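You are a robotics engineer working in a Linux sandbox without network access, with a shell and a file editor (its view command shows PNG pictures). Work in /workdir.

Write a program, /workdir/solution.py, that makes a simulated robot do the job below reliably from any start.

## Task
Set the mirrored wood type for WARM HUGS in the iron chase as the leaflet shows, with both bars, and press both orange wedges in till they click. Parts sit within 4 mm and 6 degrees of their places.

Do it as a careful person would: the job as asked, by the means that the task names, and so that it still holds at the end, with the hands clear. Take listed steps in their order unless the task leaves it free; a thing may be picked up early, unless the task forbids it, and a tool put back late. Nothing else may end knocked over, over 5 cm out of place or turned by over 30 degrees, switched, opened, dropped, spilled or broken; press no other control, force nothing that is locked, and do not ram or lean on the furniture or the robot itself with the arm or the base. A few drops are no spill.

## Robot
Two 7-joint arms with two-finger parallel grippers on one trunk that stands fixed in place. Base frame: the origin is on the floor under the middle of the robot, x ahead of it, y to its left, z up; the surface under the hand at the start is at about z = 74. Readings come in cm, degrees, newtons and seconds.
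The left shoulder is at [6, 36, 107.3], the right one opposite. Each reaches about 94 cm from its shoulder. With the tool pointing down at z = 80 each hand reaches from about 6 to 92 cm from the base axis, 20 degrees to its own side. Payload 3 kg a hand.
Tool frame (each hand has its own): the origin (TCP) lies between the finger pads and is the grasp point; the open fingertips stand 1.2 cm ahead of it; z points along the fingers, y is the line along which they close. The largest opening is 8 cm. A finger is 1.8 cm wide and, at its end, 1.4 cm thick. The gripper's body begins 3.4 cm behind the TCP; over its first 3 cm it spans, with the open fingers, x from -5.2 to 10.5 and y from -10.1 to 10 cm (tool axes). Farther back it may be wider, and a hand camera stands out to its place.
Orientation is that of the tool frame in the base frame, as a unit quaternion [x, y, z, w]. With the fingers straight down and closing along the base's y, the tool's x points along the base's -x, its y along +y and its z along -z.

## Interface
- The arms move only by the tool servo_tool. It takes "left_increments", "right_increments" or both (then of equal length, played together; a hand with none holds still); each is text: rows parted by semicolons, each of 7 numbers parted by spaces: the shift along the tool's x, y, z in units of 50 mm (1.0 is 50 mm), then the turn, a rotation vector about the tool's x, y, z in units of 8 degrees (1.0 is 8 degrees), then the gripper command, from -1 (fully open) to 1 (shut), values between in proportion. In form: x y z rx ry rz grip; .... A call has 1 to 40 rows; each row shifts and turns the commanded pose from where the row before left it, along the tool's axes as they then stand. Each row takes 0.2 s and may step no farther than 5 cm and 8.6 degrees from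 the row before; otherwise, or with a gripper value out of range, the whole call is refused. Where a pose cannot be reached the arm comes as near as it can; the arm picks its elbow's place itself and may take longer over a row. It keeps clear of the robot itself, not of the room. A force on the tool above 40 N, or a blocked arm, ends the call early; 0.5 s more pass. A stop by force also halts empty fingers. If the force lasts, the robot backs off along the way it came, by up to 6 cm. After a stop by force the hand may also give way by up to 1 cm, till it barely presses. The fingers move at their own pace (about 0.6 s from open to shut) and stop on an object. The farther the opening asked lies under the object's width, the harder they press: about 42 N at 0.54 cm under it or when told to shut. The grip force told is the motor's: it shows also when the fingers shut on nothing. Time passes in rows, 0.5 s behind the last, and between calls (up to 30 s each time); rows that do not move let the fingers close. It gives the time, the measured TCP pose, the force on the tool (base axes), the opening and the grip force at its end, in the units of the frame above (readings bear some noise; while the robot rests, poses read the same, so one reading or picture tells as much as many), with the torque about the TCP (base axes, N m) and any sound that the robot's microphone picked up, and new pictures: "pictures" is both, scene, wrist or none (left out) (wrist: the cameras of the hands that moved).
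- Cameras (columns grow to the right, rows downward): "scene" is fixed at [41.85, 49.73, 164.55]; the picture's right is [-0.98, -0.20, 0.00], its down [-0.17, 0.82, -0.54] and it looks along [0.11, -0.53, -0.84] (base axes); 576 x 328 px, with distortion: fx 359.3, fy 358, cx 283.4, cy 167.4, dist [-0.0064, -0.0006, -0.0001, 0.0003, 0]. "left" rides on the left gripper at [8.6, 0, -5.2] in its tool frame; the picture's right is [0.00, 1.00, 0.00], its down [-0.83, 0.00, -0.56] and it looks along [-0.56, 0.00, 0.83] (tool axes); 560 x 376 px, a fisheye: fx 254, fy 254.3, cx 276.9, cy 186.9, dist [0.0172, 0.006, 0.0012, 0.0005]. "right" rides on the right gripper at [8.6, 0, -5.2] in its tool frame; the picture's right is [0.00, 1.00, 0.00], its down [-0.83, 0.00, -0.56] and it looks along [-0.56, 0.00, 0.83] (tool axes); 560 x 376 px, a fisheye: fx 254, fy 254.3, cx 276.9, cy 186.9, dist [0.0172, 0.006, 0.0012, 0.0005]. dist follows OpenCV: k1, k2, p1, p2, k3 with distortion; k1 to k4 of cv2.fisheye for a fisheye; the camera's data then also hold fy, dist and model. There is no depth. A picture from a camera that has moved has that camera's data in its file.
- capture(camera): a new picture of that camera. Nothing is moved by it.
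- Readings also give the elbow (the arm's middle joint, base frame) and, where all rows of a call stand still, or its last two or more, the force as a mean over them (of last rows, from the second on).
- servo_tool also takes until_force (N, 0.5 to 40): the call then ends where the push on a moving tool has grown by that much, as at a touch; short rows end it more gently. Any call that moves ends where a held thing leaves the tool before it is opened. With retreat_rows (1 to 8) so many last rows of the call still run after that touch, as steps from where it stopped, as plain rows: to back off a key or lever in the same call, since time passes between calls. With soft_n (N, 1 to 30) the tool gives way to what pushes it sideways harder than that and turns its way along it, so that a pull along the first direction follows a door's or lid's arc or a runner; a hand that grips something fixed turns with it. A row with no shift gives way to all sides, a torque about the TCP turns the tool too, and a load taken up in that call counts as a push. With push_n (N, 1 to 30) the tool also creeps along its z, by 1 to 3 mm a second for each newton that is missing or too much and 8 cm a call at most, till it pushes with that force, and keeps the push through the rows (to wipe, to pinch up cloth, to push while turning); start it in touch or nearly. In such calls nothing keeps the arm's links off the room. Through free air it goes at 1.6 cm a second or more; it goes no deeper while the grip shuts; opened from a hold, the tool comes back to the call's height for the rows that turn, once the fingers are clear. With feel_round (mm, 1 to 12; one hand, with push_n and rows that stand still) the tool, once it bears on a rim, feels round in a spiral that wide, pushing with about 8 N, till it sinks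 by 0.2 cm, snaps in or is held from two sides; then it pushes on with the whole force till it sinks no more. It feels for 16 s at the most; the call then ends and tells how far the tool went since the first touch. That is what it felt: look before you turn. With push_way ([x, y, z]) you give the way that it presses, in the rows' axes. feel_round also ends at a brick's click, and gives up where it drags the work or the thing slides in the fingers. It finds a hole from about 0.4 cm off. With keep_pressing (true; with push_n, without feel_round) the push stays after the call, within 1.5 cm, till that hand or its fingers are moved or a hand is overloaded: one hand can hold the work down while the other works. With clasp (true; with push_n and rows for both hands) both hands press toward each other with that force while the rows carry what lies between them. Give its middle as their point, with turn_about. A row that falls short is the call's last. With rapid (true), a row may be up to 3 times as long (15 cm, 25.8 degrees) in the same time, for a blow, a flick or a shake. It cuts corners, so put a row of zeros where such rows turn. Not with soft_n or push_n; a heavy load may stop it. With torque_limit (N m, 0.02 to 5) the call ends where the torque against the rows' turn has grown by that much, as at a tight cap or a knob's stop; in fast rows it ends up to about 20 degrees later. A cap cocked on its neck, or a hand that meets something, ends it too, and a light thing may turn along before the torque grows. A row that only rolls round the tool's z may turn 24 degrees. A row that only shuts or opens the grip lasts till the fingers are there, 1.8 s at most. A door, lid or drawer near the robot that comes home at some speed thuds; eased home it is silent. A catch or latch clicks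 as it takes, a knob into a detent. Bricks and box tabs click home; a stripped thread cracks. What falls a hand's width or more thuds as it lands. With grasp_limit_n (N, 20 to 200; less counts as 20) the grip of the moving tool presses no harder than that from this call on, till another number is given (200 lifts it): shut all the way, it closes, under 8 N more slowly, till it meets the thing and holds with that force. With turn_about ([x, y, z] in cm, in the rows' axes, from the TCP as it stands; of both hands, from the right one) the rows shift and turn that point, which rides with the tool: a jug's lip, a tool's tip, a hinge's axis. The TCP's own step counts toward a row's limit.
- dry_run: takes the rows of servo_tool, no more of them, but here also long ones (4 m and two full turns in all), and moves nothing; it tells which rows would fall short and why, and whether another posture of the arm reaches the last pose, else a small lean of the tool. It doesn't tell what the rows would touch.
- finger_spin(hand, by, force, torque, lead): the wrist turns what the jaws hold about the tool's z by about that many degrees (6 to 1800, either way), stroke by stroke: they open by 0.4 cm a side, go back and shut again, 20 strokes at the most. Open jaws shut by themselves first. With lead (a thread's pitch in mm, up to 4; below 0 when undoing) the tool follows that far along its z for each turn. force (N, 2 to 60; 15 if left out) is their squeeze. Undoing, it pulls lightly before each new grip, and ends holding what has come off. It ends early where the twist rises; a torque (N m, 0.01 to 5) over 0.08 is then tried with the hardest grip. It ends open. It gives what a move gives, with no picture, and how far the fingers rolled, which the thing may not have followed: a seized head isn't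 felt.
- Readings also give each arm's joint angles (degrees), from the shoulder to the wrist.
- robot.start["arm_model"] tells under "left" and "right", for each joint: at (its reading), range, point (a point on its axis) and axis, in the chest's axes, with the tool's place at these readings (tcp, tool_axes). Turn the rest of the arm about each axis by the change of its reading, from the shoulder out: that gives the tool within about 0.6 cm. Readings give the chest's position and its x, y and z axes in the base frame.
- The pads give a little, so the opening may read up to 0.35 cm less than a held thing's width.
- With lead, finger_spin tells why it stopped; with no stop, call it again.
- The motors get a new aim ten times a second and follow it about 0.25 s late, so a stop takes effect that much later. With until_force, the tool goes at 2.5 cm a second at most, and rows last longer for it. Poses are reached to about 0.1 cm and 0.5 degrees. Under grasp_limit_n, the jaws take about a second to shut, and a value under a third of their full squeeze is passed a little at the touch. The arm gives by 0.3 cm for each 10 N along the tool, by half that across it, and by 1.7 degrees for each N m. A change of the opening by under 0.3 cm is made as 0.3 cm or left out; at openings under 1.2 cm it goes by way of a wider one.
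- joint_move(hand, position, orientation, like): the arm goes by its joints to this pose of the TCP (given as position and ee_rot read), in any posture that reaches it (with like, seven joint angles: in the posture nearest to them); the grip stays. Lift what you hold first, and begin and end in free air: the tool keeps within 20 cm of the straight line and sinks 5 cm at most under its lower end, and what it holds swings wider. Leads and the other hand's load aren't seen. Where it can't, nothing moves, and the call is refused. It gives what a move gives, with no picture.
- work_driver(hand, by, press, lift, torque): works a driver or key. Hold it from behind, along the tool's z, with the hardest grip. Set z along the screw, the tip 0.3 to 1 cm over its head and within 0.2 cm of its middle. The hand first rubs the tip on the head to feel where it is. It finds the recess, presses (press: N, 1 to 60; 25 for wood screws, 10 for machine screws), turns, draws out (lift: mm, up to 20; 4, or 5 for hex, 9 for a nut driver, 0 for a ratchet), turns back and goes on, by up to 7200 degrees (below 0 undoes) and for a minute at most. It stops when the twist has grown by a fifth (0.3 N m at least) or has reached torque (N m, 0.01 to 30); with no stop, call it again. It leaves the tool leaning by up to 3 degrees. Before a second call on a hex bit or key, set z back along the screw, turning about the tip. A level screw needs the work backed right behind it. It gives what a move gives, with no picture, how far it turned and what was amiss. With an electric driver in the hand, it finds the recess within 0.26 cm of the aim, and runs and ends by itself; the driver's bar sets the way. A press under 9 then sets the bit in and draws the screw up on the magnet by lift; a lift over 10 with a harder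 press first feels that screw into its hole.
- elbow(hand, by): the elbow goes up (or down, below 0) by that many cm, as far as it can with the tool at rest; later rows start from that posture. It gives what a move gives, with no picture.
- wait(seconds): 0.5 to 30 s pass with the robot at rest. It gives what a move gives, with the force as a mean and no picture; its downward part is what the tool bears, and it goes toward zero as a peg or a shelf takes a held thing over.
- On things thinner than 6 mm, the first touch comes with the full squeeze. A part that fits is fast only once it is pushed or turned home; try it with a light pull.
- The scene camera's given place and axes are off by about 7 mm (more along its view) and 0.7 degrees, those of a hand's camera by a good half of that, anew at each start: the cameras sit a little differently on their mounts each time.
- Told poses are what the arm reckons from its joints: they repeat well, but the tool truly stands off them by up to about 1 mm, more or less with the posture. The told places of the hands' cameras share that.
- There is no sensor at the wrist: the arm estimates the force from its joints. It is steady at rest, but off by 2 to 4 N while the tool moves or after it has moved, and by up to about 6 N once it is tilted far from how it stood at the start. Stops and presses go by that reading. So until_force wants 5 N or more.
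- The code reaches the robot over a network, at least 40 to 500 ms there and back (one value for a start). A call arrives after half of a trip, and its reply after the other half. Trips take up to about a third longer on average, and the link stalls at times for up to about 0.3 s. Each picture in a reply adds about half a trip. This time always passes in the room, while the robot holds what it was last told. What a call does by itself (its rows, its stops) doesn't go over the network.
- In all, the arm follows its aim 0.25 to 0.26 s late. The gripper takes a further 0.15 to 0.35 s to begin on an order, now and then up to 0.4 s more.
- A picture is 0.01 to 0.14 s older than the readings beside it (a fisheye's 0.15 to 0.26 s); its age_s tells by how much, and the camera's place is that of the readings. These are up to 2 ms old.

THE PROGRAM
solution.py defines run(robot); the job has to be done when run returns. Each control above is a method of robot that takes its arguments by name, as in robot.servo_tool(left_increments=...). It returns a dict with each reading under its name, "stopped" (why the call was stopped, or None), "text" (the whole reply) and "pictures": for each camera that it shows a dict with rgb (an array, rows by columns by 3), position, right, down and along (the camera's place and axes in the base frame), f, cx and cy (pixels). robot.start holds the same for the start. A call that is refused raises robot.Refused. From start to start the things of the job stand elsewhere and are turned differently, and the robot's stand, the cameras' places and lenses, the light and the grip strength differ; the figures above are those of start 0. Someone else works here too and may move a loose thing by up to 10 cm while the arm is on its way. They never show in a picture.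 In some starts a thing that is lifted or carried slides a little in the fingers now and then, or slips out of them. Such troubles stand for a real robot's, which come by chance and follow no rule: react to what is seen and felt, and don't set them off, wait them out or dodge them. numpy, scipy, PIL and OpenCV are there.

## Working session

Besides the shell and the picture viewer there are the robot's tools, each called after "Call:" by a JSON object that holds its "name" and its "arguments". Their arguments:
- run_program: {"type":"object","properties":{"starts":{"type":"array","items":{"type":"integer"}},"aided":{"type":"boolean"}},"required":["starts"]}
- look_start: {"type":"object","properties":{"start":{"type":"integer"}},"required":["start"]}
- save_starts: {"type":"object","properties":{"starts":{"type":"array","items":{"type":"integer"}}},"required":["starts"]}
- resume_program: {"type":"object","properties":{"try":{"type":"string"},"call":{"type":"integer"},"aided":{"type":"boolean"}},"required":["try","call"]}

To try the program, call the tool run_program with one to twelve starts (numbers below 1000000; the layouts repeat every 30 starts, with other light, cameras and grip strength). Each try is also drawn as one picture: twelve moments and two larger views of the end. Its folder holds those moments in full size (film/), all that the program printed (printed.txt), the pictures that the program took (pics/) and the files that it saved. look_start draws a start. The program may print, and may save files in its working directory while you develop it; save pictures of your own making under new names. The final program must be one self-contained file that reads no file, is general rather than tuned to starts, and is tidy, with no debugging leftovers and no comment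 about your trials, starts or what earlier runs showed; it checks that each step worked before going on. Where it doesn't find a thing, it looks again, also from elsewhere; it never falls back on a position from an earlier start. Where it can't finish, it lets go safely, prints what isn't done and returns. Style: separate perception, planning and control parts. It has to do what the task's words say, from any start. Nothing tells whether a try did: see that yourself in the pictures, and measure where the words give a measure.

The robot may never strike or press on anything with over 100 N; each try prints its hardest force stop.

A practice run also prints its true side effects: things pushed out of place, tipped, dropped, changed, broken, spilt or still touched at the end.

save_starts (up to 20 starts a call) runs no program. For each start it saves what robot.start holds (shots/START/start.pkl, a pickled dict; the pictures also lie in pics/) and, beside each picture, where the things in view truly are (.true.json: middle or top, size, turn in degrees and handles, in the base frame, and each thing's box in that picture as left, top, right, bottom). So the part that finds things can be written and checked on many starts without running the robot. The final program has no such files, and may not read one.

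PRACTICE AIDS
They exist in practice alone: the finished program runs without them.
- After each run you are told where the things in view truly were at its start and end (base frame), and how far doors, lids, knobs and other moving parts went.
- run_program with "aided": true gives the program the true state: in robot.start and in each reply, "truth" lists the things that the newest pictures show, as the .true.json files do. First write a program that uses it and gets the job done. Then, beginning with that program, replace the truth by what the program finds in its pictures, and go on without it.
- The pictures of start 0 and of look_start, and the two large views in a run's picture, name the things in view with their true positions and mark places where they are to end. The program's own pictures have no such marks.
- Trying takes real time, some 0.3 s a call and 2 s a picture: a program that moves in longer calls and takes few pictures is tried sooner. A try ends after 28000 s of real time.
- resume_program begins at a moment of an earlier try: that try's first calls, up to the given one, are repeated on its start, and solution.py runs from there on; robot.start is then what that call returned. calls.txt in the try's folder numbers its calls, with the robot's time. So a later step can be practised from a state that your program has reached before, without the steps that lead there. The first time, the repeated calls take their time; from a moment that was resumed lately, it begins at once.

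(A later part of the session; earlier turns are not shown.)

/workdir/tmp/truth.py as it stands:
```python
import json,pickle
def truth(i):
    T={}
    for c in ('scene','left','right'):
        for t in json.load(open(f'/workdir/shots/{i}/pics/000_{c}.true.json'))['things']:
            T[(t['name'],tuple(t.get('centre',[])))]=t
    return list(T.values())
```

```bash
cd /workdir; cut -c1-260 runs/008*/printed.txt | sed 's/  */ /g' | grep -v -e ^left_ -e ^right_ -e ^chest
```

```text
l [59.9 37.1 79. ] [0.18 0.12 0.05] [ 0.2 -0.1 0.4] F [-2. -2.4 0.6] w 5.18 0.1 []
 TRUTH w0 [([61.9, 3.0, 75.8], -90.0, 0), ([59.9, 37.1, 75.3], -128.0, 72)]
l grip [59.91 37.12 76.11] [0.02 0.06 0.03] [ 0.2 -0.1 0.1] F [-0.3 -2.1 0.2] w 3.54 31.6 []
 TRUTH w1 [([61.9, 3.0, 75.8], -90.0, 0), ([55.0, 25.1, 75.3], 90.0, 72)]
 TRUTH w2 [([61.9, 3.0, 75.8], -90.0, 0), ([55.0, 25.1, 75.3], 90.0, 72)]
l tiltdown [55.85 25. 76.16] [-0.06 0.04 -0.05] [0. 0.1 0.4] F [ 0.1 -1.8 -1.4] w 5.24 0.2 []
l grip [55.84 25.01 76.15] [-0.05 0.02 -0.02] [0. 0. 0.3] F [-0.3 -1.8 -1.2] w 3.51 31.0 []
 TRUTH w3 [([61.9, 3.0, 75.8], -90.0, 0), ([55.0, 25.1, 75.3], 90.0, 72)]
 TRUTH w4 [([61.9, 3.0, 75.8], -90.0, 0), ([55.0, 25.1, 80.6], 90.0, 13)]
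l stand [54.26 25.03 76.57] [-0.03 0. 0.04] [-0.2 -0.1 -0.1] F [ 0.5 -1.4 2. ] w 3.51 31.0 stopped in row 10 (left hand): the force on the tool changed by as muc []
 TRUTH w5 [([61.9, 3.0, 75.8], -90.0, 0), ([55.0, 25.1, 75.7], 90.0, 13)]
l open [54.23 25.03 76.61] [0.01 0.01 0. ] [0.1 0. 0. ] F [ 0.5 -0.4 0.8] w 4.21 0.1 []
 TRUTH w6 [([61.9, 3.0, 75.8], -90.0, 0), ([55.2, 25.1, 75.6], 90.0, 0)]
l grip [54.91 24.99 77.1 ] [ 0.04 -0.02 0.01] [ 0.1 0. -0. ] F [-1.8 -2.6 -1.6] w 3.51 31.9 []
 TRUTH w7 [([61.9, 3.0, 75.8], -90.0, 0), ([60.9, 7.2, 79.5], 90.0, 0)]
l in [60.55 7.2 78.05] [-0.04 0.01 -0.05] [ 0.2 0.1 -0.1] F [-4.3 -0.7 2.3] w 3.51 31.5 []
 TRUTH w8 [([62.1, 3.0, 75.8], -90.0, 0), ([60.8, 7.2, 76.5], 90.0, 0)]
l open [60.53 7.2 78.03] [ 0.06 -0.03 -0.03] [ 0.2 0.1 -0.1] F [-0.6 -0.7 -0.5] w 4.02 0.1 []
 TRUTH w9 [([62.1, 3.0, 75.8], -90.0, 0), ([60.6, 7.2, 76.1], 90.0, 0)]
l press [60.55 7.2 79.2 ] [ 0.02 0.02 -0.02] [ 0.1 0.1 -0.1] F [-1.7 -2.1 0.9] w 0.0 23.9 []
l press [60.55 7.2 78.9 ] [ 0.02 0.04 -0.05] [ 0. -0.3 -0.1] F [-1. -2.6 -0.3] w 0.0 23.7 []
l press [60.55 7.2 78.7 ] [0.04 0.06 0. ] [ 0. -0.3 -0.1] F [-0.4 -1.8 -0.4] w 0.0 24.2 []
l press [60.55 7.2 78.6 ] [ 0.04 0.06 -0. ] [ 0. -0.3 -0.1] F [-0.5 -1.5 -1.8] w 0.0 23.2 []
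l press [60.55 7.2 78.5 ] [-0.01 -0.03 0.01] [ 0. -0.3 -0.1] F [-1.2 -0.9 -0.8] w 0.0 23.8 []
l press [60.55 7.2 78.4 ] [ 0. -0.03 0. ] [0.1 0. 0.3] F [ 0.6 -1.2 -0.1] w 0.0 24.4 []
l press [60.55 7.2 78.3 ] [ 0.01 -0.03 0.06] [0.1 0. 0.3] F [ 0.2 -2.2 1.1] w 0.0 23.9 []
l press [60.55 7.2 78.2 ] [ 0.02 -0.05 0.15] [0. 0. 0.3] F [-0.2 -2. 4. ] w 0.0 24.5 []
l press [60.55 7.2 78.1 ] [ 0.05 -0.06 0.25] [ 0. -0.1 0.3] F [-0.5 -1.8 6.3] w 0.0 23.9 []
l press [60.55 7.2 78. ] [ 0.05 -0.06 0.35] [ 0. -0.1 0.3] F [-0.6 -1.9 6.2] w 0.0 23.9 []
l press [60.55 7.2 77.9 ] [ 0.07 -0.07 0.45] [0.1 0. 0.3] F [-1.9 -0.8 8.6] w 0.0 24.6 []
l press [60.55 7.2 77.8 ] [ 0.05 -0.07 0.54] [ 0. -0.2 0.2] F [-0.6 -1.3 10.5] w 0.0 23.7 []
l press [60.55 7.2 77.7 ] [ 0.05 -0.05 0.52] [0.1 0. 0.3] F [-3.8 1.6 14.5] w 0.0 24.0 []
l press [60.55 7.2 77.6 ] [ 0.07 -0.06 0.62] [0.1 0. 0.3] F [-3.3 1.2 13.8] w 0.0 24.1 []
l press [60.55 7.2 77.5 ] [ 0.07 -0.05 0.71] [-0.3 -0.1 0. ] F [-6.2 2.2 31. ] w 0.0 24.1 []
, -0.6]
left joints allow a turn about the tool's z of: [270.0, -50.0]
stops so far: 1, the hardest at 40 N
l [60.55 7.2 81. ] [-0.1 0.16 -1.44] [0. 0.3 0. ] F [ 0. -0.4 -0.5] w 0.0 23.8 []
 TRUTH w10 [([62.1, 3.0, 75.8], -90.0, 0), ([60.6, 7.2, 76.0], 90.0, 0)]
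r [ 64.9 -23.7 79. ] [ 0.08 -0.27 0.07] [ 0.2 0.2 -0.7] F [-0.7 -0.8 -1.7] w 5.21 0.1 []
 TRUTH w0 [([62.1, 3.0, 75.8], -90.0, 0), ([64.9, -23.7, 75.3], -124.0, 90), ([65.5, 3.0, 75.4], -90.0, 0)]
r grip [ 64.9 -23.7 76.09] [ 0.03 -0.03 -0.06] [ 0.2 0.2 -0.2] F [-1.3 -2.6 0.6] w 3.51 31.9 []
 TRUTH w1 [([62.1, 3.0, 75.8], -90.0, 0), ([55.1, -19.0, 75.3], 90.0, 90)]
 TRUTH w2 [([62.1, 3.0, 75.8], -90.0, 0), ([55.1, -19.0, 75.3], 90.0, 90)]
r tiltdown [ 55.85 -19. 76.16] [ 0. 0. -0.03] [-0.2 -0.1 -0.3] F [-2.3 0.1 -0.2] w 5.21 0.1 []
r grip [ 55.85 -19. 76.16] [0. 0. 0.01] [-0.1 0.1 0.2] F [-2.2 0.9 -0.3] w 3.54 32.0 []
 TRUTH w3 [([62.1, 3.0, 75.8], -90.0, 0), ([55.1, -19.0, 75.3], 90.0, 90)]
 TRUTH w4 [([62.1, 3.0, 75.8], -90.0, 0), ([60.7, -1.3, 80.9], 90.0, 2)]
r in [59.78 -1.2 77.81] [-0.04 -0.09 0.4 ] [-0. 0.2 -0.3] F [-0.3 -1.5 0.9] w 3.51 30.4 stopped in row 14 (right hand): the force on the tool changed by as mu []
 TRUTH w5 [([62.1, 3.0, 75.8], -90.0, 0), ([60.7, -1.3, 77.2], 90.0, 2)]
r open [59.74 -1.28 78.21] [0. 0. 0.] [0. 0. 0.] F [-0.4 -1.5 0.6] w 4.21 0.1 []
 TRUTH w9 [([62.1, 3.0, 75.8], -90.0, 0), ([60.8, -1.4, 76.6], 95.0, 23)]
r press [60.55 -1.2 79.2 ] [0.04 0.03 0.19] [ 0.2 -0.3 0.1] F [-1.2 -1. 5.1] w 0.0 24.4 []
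r press [60.55 -1.2 78.9 ] [0.08 0.04 0.48] [ 0.1 -0.3 0.1] F [-2.5 -2. 10.1] w 0.0 23.9 []
r press [60.55 -1.2 78.7 ] [0.09 0.04 0.67] [ 0.1 -0.3 0.1] F [-3.7 -2.6 14.1] w 0.0 24.1 []
r press [60.55 -1.2 78.6 ] [0.11 0.05 0.73] [-0.5 -0.1 0.1] F [-4.8 -3.4 28.7] w 0.0 23.9 []
]
right joints allow a turn about the tool's z of: [120.0, -270.0]
stops so far: 1, the hardest at 40 N
r [60.55 -1.2 81. ] [-0.2 -0.09 -1.47] [0.1 0.2 0.1] F [ 0.5 -0.4 0.3] w 0.0 25.1 []
 TRUTH w10 [([62.1, 3.0, 75.8], -90.0, 0), ([60.7, -1.3, 76.6], 91.0, 21)]
r [ 38. -42. 103.] [-0.18 0.03 -0.17] [ 0.6 -0. -0.3] F [-1. -0.7 0.3] w 0.0 24.2 []
```

```bash
cd /workdir && ls -la . src dev tmp runs | head -150
```

```text
.:
total 48
drwxr-xr-x  9 agent agent 4096 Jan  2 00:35 .
drwxr-xr-x 22 root  root  4096 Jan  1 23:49 ..
drwxr-xr-x  2 agent agent 4096 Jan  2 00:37 dev
drwxr-xr-x  2 agent agent 4096 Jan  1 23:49 pics
drwxr-xr-x  8 agent agent 4096 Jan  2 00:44 runs
drwxr-xr-x 32 agent agent 4096 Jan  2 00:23 shots
-rw-r--r--  1 agent agent 8770 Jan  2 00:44 solution.py
drwxr-xr-x  2 agent agent 4096 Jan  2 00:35 src
drwxr-xr-x  3 agent agent 4096 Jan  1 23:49 start0
drwxr-xr-x  2 agent agent 4096 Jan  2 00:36 tmp

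dev:
total 36
drwxr-xr-x 2 agent agent 4096 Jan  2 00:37 .
drwxr-xr-x 9 agent agent 4096 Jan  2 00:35 ..
-rw-r--r-- 1 agent agent 2101 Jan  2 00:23 base.py
-rw-r--r-- 1 agent agent 1655 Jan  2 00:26 cam.py
-rw-r--r-- 1 agent agent 2786 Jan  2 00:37 ctl0.py
-rw-r--r-- 1 agent agent 3492 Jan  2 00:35 fitlab.py
-rw-r--r-- 1 agent agent 1677 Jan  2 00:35 t_cal.py
-rw-r--r-- 1 agent agent 2538 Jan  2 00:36 t_cal2.py
-rw-r--r-- 1 agent agent 2562 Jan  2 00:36 t_glyph.py

runs:
total 32
drwxr-xr-x 8 agent agent 4096 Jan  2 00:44 .
drwxr-xr-x 9 agent agent 4096 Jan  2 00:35 ..
drwxr-xr-x 3 agent agent 4096 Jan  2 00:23 003_start1
drwxr-xr-x 4 agent agent 4096 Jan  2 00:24 004_start1
drwxr-xr-x 4 agent agent 4096 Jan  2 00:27 005_start1
drwxr-xr-x 4 agent agent 4096 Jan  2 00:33 006_start3
drwxr-xr-x 4 agent agent 4096 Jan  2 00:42 007_start3
drwxr-xr-x 4 agent agent 4096 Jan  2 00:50 008_start3

src:
total 16
drwxr-xr-x 2 agent agent 4096 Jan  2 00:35 .
drwxr-xr-x 9 agent agent 4096 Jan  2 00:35 ..
-rw-r--r-- 1 agent agent  433 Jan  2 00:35 00_head.py
-rw-r--r-- 1 agent agent 3071 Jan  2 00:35 10_geometry.py

tmp:
total 49888
drwxr-xr-x 2 agent agent     4096 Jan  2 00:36 .
drwxr-xr-x 9 agent agent     4096 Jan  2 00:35 ..
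-rw-r--r-- 1 agent agent  1106924 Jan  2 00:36 a.png
-rw-r--r-- 1 agent agent  1989086 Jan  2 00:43 b.png
-rw-r--r-- 1 agent agent  1494730 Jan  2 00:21 c.png
-rw-r--r-- 1 agent agent      278 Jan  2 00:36 mount_left.pkl
-rw-r--r-- 1 agent agent      278 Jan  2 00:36 mount_right.pkl
-rw-r--r-- 1 agent agent 46465402 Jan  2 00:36 rects.pkl
-rw-r--r-- 1 agent agent      254 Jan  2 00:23 truth.py
```

```bash
cd /workdir && cat src/00_head.py src/10_geometry.py && cat dev/cam.py dev/ctl0.py
```

```text
"""Sets the wood type for WARM HUGS in the iron chase and locks it with the two wedges.

Lengths are in cm and angles in degrees.  The file has five parts: the geometry of
the kit, perception, planning, control, and the job that ties them together.
"""
import itertools

import cv2
import numpy as np
from scipy.optimize import linear_sum_assignment
from scipy.spatial import ConvexHull
from scipy.spatial.transform import Rotation


# =============================================================================
# Geometry
# =============================================================================

X, Y, Z = np.eye(3)


def vec(*values):
    return np.array(values, float)


def unit(v):
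    return v / (np.linalg.norm(v, axis=-1, keepdims=True) + 1e-12)


def turn(axis, angle):
    return Rotation.from_rotvec(np.asarray(axis, float) * np.radians(angle)).as_matrix()


def turn_vector(matrix):
    return Rotation.from_matrix(matrix).as_rotvec(degrees=True)


def angle_between(a, b):
    return float(np.degrees(np.arccos(np.clip(unit(a) @ unit(b), -1, 1))))


def heading(v):
    return float(np.degrees(np.arctan2(v[1], v[0])))


def wrap(angle, period=360):
    return (angle + period / 2) % period - period / 2


def corners(size):
    return np.array(list(itertools.product((-0.5, 0.5), repeat=3))) * size


class Pose:
    """A rigid placement; the columns of R are its axes."""

    def __init__(self, p=(0, 0, 0), R=None):
        self.p = np.array(p, float)
        self.R = np.eye(3) if R is None else np.array(R, float)

    def __matmul__(self, other):
        if isinstance(other, Pose):
            return Pose(self.R @ other.p + self.p, self.R @ other.R)
        return np.asarray(other, float) @ self.R.T + self.p

    def inverse(self):
        return Pose(-self.R.T @ self.p, self.R.T)

    def shifted(self, by):
        return Pose(self.p + by, self.R)

    def at_height(self, z):
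        return Pose((self.p[0], self.p[1], z), self.R)

    def nudged(self, step):
        """Shifted by step[:3] and turned about its origin by step[3:] (radians)."""
        return Pose(self.p + step[:3], Rotation.from_rotvec(step[3:]).as_matrix() @ self.R)


class Box:
    def __init__(self, pose, size):
        self.pose, self.size = pose, np.array(size, float)

    def moved(self, frame):
        return Box(frame @ self.pose, self.size)

    def corners(self):
        return self.pose @ corners(self.size)

    def blocks(self, eye, points):
        """Which of the points this box hides from the eye."""
        start = (eye - self.pose.p) @ self.pose.R
        way = (points - eye) @ self.pose.R + 1e-9
        a, b = (-self.size / 2 - start) / way, (self.size / 2 - start) / way
        enter, leave = np.minimum(a, b).max(-1), np.maximum(a, b).min(-1)
        return (enter < leave) & (enter < 0.995) & (leave > 0)

    def gap(self, other):
        """A lower bound of the distance to another box, below zero where they overlap."""
        a, b = self.pose.R.T, other.pose.R.T
        crossed = np.cross(a[:, None], b[None]).reshape(9, 3)
        axes = np.vstack([a, b, unit(crossed[np.linalg.norm(crossed, axis=1) > 1e-3])])
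        reach = np.abs(axes @ a.T) @ self.size / 2 + np.abs(axes @ b.T) @ other.size / 2
        return float((np.abs(axes @ (other.pose.p - self.pose.p)) - reach).max())


def span(x, y, z):
    """The box between these limits on each axis."""
    limits = np.array([x, y, z], float)
    return Box(Pose(limits.mean(1)), np.ptp(limits, axis=1))


import numpy as np, cv2, pickle
def project(c,P):
    d=np.asarray(P,float)-c['position']
    x=d@c['right']; y=d@c['down']; z=d@c['along']
    k=c['dist']
    if c['model']=='fisheye':
        r=np.hypot(x,y)+1e-12; t=np.arctan2(r,z); t2=t*t
        s=t*(1+t2*(k[0]+t2*(k[1]+t2*(k[2]+t2*k[3]))))/r
        u,v=x*s,y*s
    else:
        a,b=x/z,y/z; r2=a*a+b*b; s=1+r2*(k[0]+r2*(k[1]+r2*k[4]))
        u=a*s+2*k[2]*a*b+k[3]*(r2+2*a*a); v=b*s+k[2]*(r2+2*b*b)+2*k[3]*a*b
    return np.stack([c['f']*u+c['cx'],c['fy']*v+c['cy']],-1)
def plane(c,o,ex,ey,w,h,ppc):
    j,i=np.meshgrid(np.arange(int(w*ppc)),np.arange(int(h*ppc)))
    P=np.asarray(o)+((j+.5)/ppc-w/2)[...,None]*np.asarray(ex)+((i+.5)/ppc-h/2)[...,None]*np.asarray(ey)
    uv=project(c,P).astype(np.float32)
    return cv2.remap(c['rgb'],uv[...,0],uv[...,1],cv2.INTER_CUBIC)
def top(c,x,y,z,w,h,ppc):
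    return plane(c,(x,y,z),(0,-1,0),(-1,0,0),w,h,ppc)
def save(n,im): cv2.imwrite('/workdir/tmp/'+n+'.png',np.ascontiguousarray(im[...,::-1]))
def load(p): return pickle.load(open(p,'rb'))
def rays(c,uv):
    uv=np.asarray(uv,float); x=(uv[...,0]-c['cx'])/c['f']; y=(uv[...,1]-c['cy'])/c['fy']; k=c['dist']
    r=np.hypot(x,y)+1e-12
    if c['model']=='fisheye':
        t=r.copy()
        for _ in range(8):
            t2=t*t; t=r/(1+t2*(k[0]+t2*(k[1]+t2*(k[2]+t2*k[3]))))
        d=np.stack([x/r*np.sin(t),y/r*np.sin(t),np.cos(t)],-1)
    else:
        d=np.stack([x,y,np.ones_like(x)],-1); d/=np.linalg.norm(d,axis=-1,keepdims=True)
    return d@np.array([c['right'],c['down'],c['along']])
def hit(c,uv,z):
    d=rays(c,uv); return c['position']+d*((z-c['position'][2])/d[...,2])[...,None]
import pickle
DOWN = np.diag([-1.0, 1.0, -1.0])
def upright(yaw): return turn(Z,yaw)@DOWN
def split(R):
    axis=np.cross(-Z,R[:,2]); swing=unit(axis)*angle_between(-Z,R[:,2])
    return swing, heading(-(turn(swing,1).T@R)[:,0])
class Arm:
    def __init__(s,robot,side):
        s.robot,s.side=robot,side; s.sign=1 if side=='left' else -1; s.asked=8.0
        s.read(robot.start); s.aim=s.pose; s.doubt=0.02**2; s.n=0
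    def read(s,o):
        s.o=o; s.pose=Pose(o[s.side+'_position'],Rotation.from_quat(o[s.side+'_ee_rot']).as_matrix())
        s.force=np.array(o[s.side+'_ft_force']); s.opening=o[s.side+'_gripper_width']
    def unwrapped(s,pose):
        mid=heading(pose.p-vec(6,36*s.sign,0))-45*s.sign
        return mid+wrap(split(pose.R)[1]-mid)
    def path(s,a,b,step):
        sa,sb=split(a.R)[0],split(b.R)[0]; ya,yb=s.unwrapped(a),s.unwrapped(b)
        n=max(1,int(np.ceil(max(np.linalg.norm(b.p-a.p)/step,(np.linalg.norm(sb-sa)+abs(yb-ya))/8))))
        return [Pose(a.p+(b.p-a.p)*t,turn(sa+(sb-sa)*t,1)@upright(ya+(yb-ya)*t)) for t in np.arange(1,n+1)/n]
    def text(s,poses):
        rows=[]
        for a,b in zip(poses,poses[1:]):
            d=a.inverse()@b; rows.append(' '.join('%.6f'%v for v in (*d.p/5,*turn_vector(d.R)/8,1-s.asked/4)))
        return '; '.join(rows)
    def move(s,*way,step=4.0,hold=0,tag='',**kw):
        poses=[s.aim]
        for w in way: poses+=s.path(poses[-1],w,step)
        poses+=[poses[-1]]*hold
        for i in range(0,len(poses)-1,40):
            part=poses[i:i+41]
            o=s.robot.servo_tool(**{s.side+'_increments':s.text(part)},**kw); s.read(o)
            s.aim=part[-1]; off=s.pose.p-s.aim.p
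            if o['stopped'] or np.linalg.norm(off)>.6:
                s.aim=s.pose; s.doubt=.05**2; break
            s.doubt+=(.002*np.linalg.norm(part[-1].p-part[0].p))**2
            if np.linalg.norm(s.force)<5:
                g=s.doubt/(s.doubt+.045**2); s.doubt*=1-g
                s.aim=s.aim.nudged(np.r_[g*off,np.radians(turn_vector(s.pose.R@s.aim.R.T))*.15])
        extra=[l for l in o['text'].split('\n') if 'sound' in l or 'click' in l or 'short' in l or 'left the' in l]
        if tag or o['stopped'] or extra or np.linalg.norm(s.pose.p-poses[-1].p)>.2:
            print(s.side[0],tag,poses[-1].p.round(2),(s.pose.p-poses[-1].p).round(2),turn_vector(s.pose.R@poses[-1].R.T).round(1),'F',s.force,'w',s.opening,o[s.side+'_grip_force'],(o['stopped'] or '')[:70],extra)
        return o
    def grip(s,w,tag='',**kw):
        s.asked=w; return s.move(hold=1,tag=tag,**kw)
    def shot(s,name):
        s.move(hold=1)
        o=s.robot.capture(camera=s.side); s.n+=1
        pickle.dump((o['pictures'][s.side],s.pose.p,s.pose.R,o.get('truth'),s.opening),open(name+'.pkl','wb'))
        return o.get('truth')
```

```bash
cd /workdir && cat dev/fitlab.py dev/t_cal2.py dev/t_glyph.py
```

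```text
exec(open('/workdir/src/00_head.py').read()); exec(open('/workdir/src/10_geometry.py').read())
CAMERA_ON_TOOL=Pose((8.6,0,-5.2),np.array([[0,1,0],[-0.8265,0,-0.563],[-0.563,0,0.8265]]).T)
def hand_boxes(opening):
    boxes=[span((-2.2,2.2),(-10.2,10.2),(-11,-3.4))]
    for s in (-1,1):
        h=opening/2
        boxes+=[span((-1,1),(s*(h-.08),s*(h+1.55)),(-.7,1.3)),span((-1.2,1.2),(s*(h+.7),s*(h+2.8)),(-3.6,-.6))]
    return boxes
class View:
    def __init__(s,pic,tool,opening,mount):
        s.pic=pic; s.tool=tool; s.mount=mount; s.opening=opening
        U,_,V=np.linalg.svd(np.array([pic['right'],pic['down'],pic['along']]).T)
        s.told=Pose(pic['position'],U@V)
        rgb=pic['rgb'].astype(np.float32)
        s.rgb=cv2.GaussianBlur(rgb,(0,0),0.6)
        s.valid=np.ones(rgb.shape[:2],np.float32)
    @property
    def pose(s): return s.told@s.mount['pose']
    def lens(s,d):
        k=s.pic['dist']; r=np.hypot(d[...,0],d[...,1])+1e-12; t=np.arctan2(r,d[...,2]); t2=t*t
        m=t*(1+t2*(k[0]+t2*(k[1]+t2*(k[2]+t2*k[3]))))/r*s.mount.get('f',1)
        return np.stack([s.pic['f']*d[...,0]*m+s.pic['cx'],s.pic['fy']*d[...,1]*m+s.pic['cy']],-1)
    def project(s,P): return s.lens(s.pose.inverse()@P)
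def samples(a,b,na,nb,step=0.25,margin=0.15):
    a,b=np.array(a,float),np.array(b,float); L=np.linalg.norm(b-a); n=max(2,int(round((L-2*margin)/step))+1)
    t=np.linspace(margin,L-margin,n)[:,None]; d=(b-a)/L
    return np.hstack([a+t*d,np.tile(np.r_[d,na,nb],(n,1))])
def chase_edges(ox=6.9,oy=9.1,ix=5.6,iy=7.8):
    E=[]
    for s in (-1,1):
        E+=[samples((s*ox,-oy,0),(s*ox,oy,0),Z,s*X,.5),samples((-ox,s*oy,0),(ox,s*oy,0),Z,s*Y,.5),
            samples((s*ix,-iy,0),(s*ix,iy,0),Z,-s*X,.5),samples((-ix,s*iy,0),(ix,s*iy,0),Z,-s*Y,.5)]
    return E
def box_edges(size,z0=0):
    E=[];h=np.array(size)/2;I=np.eye(3)
    for k in range(3):
        i,j=(k+1)%3,(k+2)%3
        for a,b in itertools.product((-1,1),repeat=2):
            c=a*h[i]*I[i]+b*h[j]*I[j]+z0*Z
            E.append(samples(c-h[k]*I[k],c+h[k]*I[k],a*I[i],b*I[j]))
    return E
MIX=np.array([[.33,.34,.33],[1.2,-1.2,0],[.4,.4,-.8]],np.float32)
def measure(v,pose,E,reach,wide=2):
    P=pose@E[:,:3]; t,na,nb=(E[:,i:i+3]@pose.R.T for i in (3,6,9)); cam=v.pose
    ray=unit(cam.p-P); fa,fb=(ray*na).sum(1),(ray*nb).sum(1)
    ok=np.maximum(fa,fb)>0.15
    for b in hand_boxes(v.opening): ok&=~b.moved(v.tool).blocks(cam.p,P)
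    u=v.project(P); J=np.stack([(v.project(P+e*1e-3)-u)/1e-3 for e in np.eye(3)],-1)
    ok&=(np.hypot(u[:,0]-277,u[:,1]-187)<270)&(u[:,1]>5)&(u[:,1]<370)
    tt=unit(np.einsum('nij,nj->ni',J,t)); n=tt[:,::-1]*[1,-1]
    n*=np.sign(np.einsum('ni,nij,nj->n',n,J,na+nb)+1e-9)[:,None]
    s=np.arange(-reach-1.5,reach+1.6,.5)
    g=(u[:,None,None]+s[None,:,None,None]*n[:,None,None]+np.arange(-wide,wide+1)[None,None,:,None]*tt[:,None,None]).astype(np.float32)
    pr=cv2.remap(v.rgb,g[...,0].reshape(len(u),-1),g[...,1].reshape(len(u),-1),cv2.INTER_LINEAR).reshape(len(u),len(s),-1,3).mean(2)
    d=(pr[:,4:]-pr[:,:-4])@MIX.T; lum=pr.mean((1,2))[:,None]
    sc=np.linalg.norm(d,axis=2)/(lum+20); s=s[2:-2]
    peak=(sc[:,1:-1]>=sc[:,:-2])&(sc[:,1:-1]>sc[:,2:])
    val=np.where(peak,np.sqrt(sc[:,1:-1])*np.exp(-.5*(s[1:-1]/(reach*.6))**2),0); k=val.argmax(1)+1; i=np.arange(len(u))
    a,b,c=sc[i,k-1],sc[i,k],sc[i,k+1]; off=s[k]+.5*np.clip(.5*(a-c)/(a-2*b+c-1e-9),-.5,.5)
    w=np.clip(b/.15,0,1)*(val.max(1)>0)*ok
    return P,np.einsum('ni,nij->nj',n,J),off,w,u,n,fb
import sys; sys.path.insert(0,'/workdir/dev')
from fitlab import *
from cam import load,save
np.set_printoptions(suppress=True,linewidth=200)
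for side,pre in (('left','cal'),('right','calR')):
    m={'pose':Pose(*load(f'/workdir/tmp/mount_{side}.pkl'))}; V=[]
    for k in range(17):
        pic,p,R,_=load(f'/workdir/runs/006_start3/{pre}{k}.pkl'); V.append(View(pic,Pose(p,R),8,m))
    dims=np.array([6.9,9.1,5.6,7.8])
    C=[Pose((65.3,3,76.1)) for v in V]; ims=[]
    for reach in (6,4,3,2,2,2,2):
        EE=chase_edges(*dims); E=np.vstack(EE); idx=np.concatenate([[i]*len(e) for i,e in enumerate(EE)])
        A=[];b=[];W=[];I=[];N=len(V)*6+7
        for j,v in enumerate(V):
            ch=C[j]
            P,g,off,w,u,n,fb=measure(v,ch,E,reach,3)
            a=np.zeros((len(P),N)); a[:,j*6:j*6+6]=np.hstack([g,np.cross(P-ch.p,g)])
            for q in range(4):
                k=idx%4==q; a[k,-7+q]=g[k,q%2]*np.where(idx[k]<4,-1,1)
            a[:,-3]=((u-[277,187])*n).sum(1); a[:,-2:]=n
            A.append(a);b.append(off);W.append(w);I.append(np.c_[idx,fb>0,[j]*len(P)])
        A=np.vstack(A);b=np.concatenate(b);W=np.concatenate(W);I=np.vstack(I); x=np.zeros(N)
        for it in range(5):
            r=b-A@x; w=W/(1+(r/(reach*.25))**2)**2
            x=np.linalg.solve((A.T*w)@A+np.diag([1]*(N-7)+[1,1e8,1,1,1,1,1]),(A.T*w)@b)
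        C=[c.nudged(x[j*6:j*6+6]) for j,c in enumerate(C)]; dims+=x[-7:-3]; m['f']=m.get('f',1)+x[-3]
        for v in V: v.pic['cx']+=x[-2]; v.pic['cy']+=x[-1]
    print(side,dims.round(3),m['f'],V[0].pic['cx'],V[0].pic['cy'],pic['f'],load(f'/workdir/runs/006_start3/{pre}0.pkl')[0]['cx'],load(f'/workdir/runs/006_start3/{pre}0.pkl')[0]['cy'],'rms',np.sqrt((w*r*r).sum()/w.sum()).round(2),(w.sum()/W.sum()).round(2))
    for j,c in enumerate(C): print('  ',j,(c.p-[65.3,3,76.2]).round(2),turn_vector(c.R).round(2),(w[I[:,2]==j].sum()/W[I[:,2]==j].sum()).round(2))
    for e in range(8):
        print('  edge',e,[(f,int((k:=(I[:,0]==e)&(I[:,1]==f)&(W>.3)).sum()),round(float(np.median(r[k])),2)) for f in (0,1) if ((I[:,0]==e)&(I[:,1]==f)&(W>.3)).any()])
    if side=='left':
      for j in (0,8):
        v=V[j]; P,g,off,w,u,n,fb=measure(v,C[j],E,2,3)
        im=cv2.resize(np.clip(v.pic['rgb']*1.8,0,255).astype(np.uint8),None,fx=3,fy=3,interpolation=cv2.INTER_CUBIC)
        for q,ww in zip(u,w):
            if ww>0: cv2.circle(im,tuple(np.round(q*3+1).astype(int)),1,(255,0,0),-1)
        ims.append(im[100:900,200:1500] if j==0 else im[50:950,200:1500])
      save('a',np.vstack(ims))
import sys,glob,pickle; sys.path.insert(0,'/workdir/dev'); sys.path.insert(0,'/workdir/tmp')
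from fitlab import *
from cam import load,save
from truth import truth
np.set_printoptions(suppress=True,linewidth=200)
T={t['name'].replace(' ','_'):t for t in truth(3)}
M={s:{'pose':Pose(*load(f'/workdir/tmp/mount_{s}.pkl'))} for s in ('left','right')}
out={};ims=[]
def rect(v,pose,z,ppc=100,w=4.4,h=4.0):
    j,i=np.meshgrid(np.arange(int(w*ppc)),np.arange(int(h*ppc)))
    P=np.stack([(j+.5)/ppc-w/2,h/2-(i+.5)/ppc,0*j+z],-1); uv=v.project(pose@P).astype(np.float32)
    return cv2.remap(v.rgb,uv[...,0],uv[...,1],cv2.INTER_CUBIC)
def mag(im): return (im[...,0]+im[...,2]-2*im[...,1])/(im.sum(-1)/3+30)
for f in sorted(glob.glob('/workdir/runs/006_start3/a_*.pkl')):
    n=f.split('/a_')[1][:-4]; t=T[n]; side='left' if t['centre'][1]>0 else 'right'
    V=[]
    for ff in (f,f.replace('/a_','/b_')):
        pic,p,R,_=load(ff); V.append(View(pic,Pose(p,R),8,M[side]))
    size=np.array(t['size']); size[2]=2.1
    C=[Pose([*t['centre'][:2],t['foot_top_z'][0]+2.1-(.07 if side=='left' else .25)],turn(Z,t['yaw'])) for v in V]
    for reach in (5,4,3,2,2,2):
        E=np.vstack(box_edges(size,-size[2]/2)); A=[];b=[];W=[]
        for j,v in enumerate(V):
            P,g,off,w,u,nn,fb=measure(v,C[j],E,reach,1)
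            a=np.zeros((len(P),12)); a[:,j*3:j*3+3]=g; a[:,6:9]=np.cross(P-C[j].p,g); gl=g@C[j].R
            a[:,9]=gl[:,0]*E[:,0]/size[0]; a[:,10]=gl[:,1]*E[:,1]/size[1]; a[:,11]=gl[:,2]*E[:,2]/size[2]
            A.append(a);b.append(off);W.append(w)
        A=np.vstack(A);b=np.concatenate(b);W=np.concatenate(W);x=np.zeros(12)
        for it in range(5):
            r=b-A@x; w=W/(1+(r/(reach*.25))**2)**2
            x=np.linalg.solve((A.T*w)@A+np.diag([1]*6+[1e7,1e7,1]+[1 if reach<3 else 1e8,1e8,1]),(A.T*w)@b)
        C=[c.nudged(np.r_[x[j*3:j*3+3],x[6:9]]) for j,c in enumerate(C)]; size+=x[9:]
    cc=[]
    for z in np.arange(.1,.36,.02):
        a,b=[mag(rect(v,c,z,40)) for v,c in zip(V,C)]; cc.append(np.corrcoef(a.ravel(),b.ravel())[0,1])
    print(n,size.round(2),t['size'][0],[(c.p-t['centre']).round(2) for c in C],round(wrap(heading(C[0].R[:,0])-t['yaw']),1),'relief',.1+.02*np.argmax(cc),round(max(cc),3))
    out[n]=[(rect(v,c,.2)) for v,c in zip(V,C)]
    ims.append(np.hstack([cv2.resize(np.clip(100+mag(i)*200,0,255),None,fx=.6,fy=.6) for i in out[n]]))
pickle.dump(out,open('/workdir/tmp/rects.pkl','wb'))
ims.append(ims[0]*0)
save('a',np.dstack([np.vstack([np.hstack(ims[i:i+3]) for i in range(0,12,3)]).astype(np.uint8)]*3))
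```

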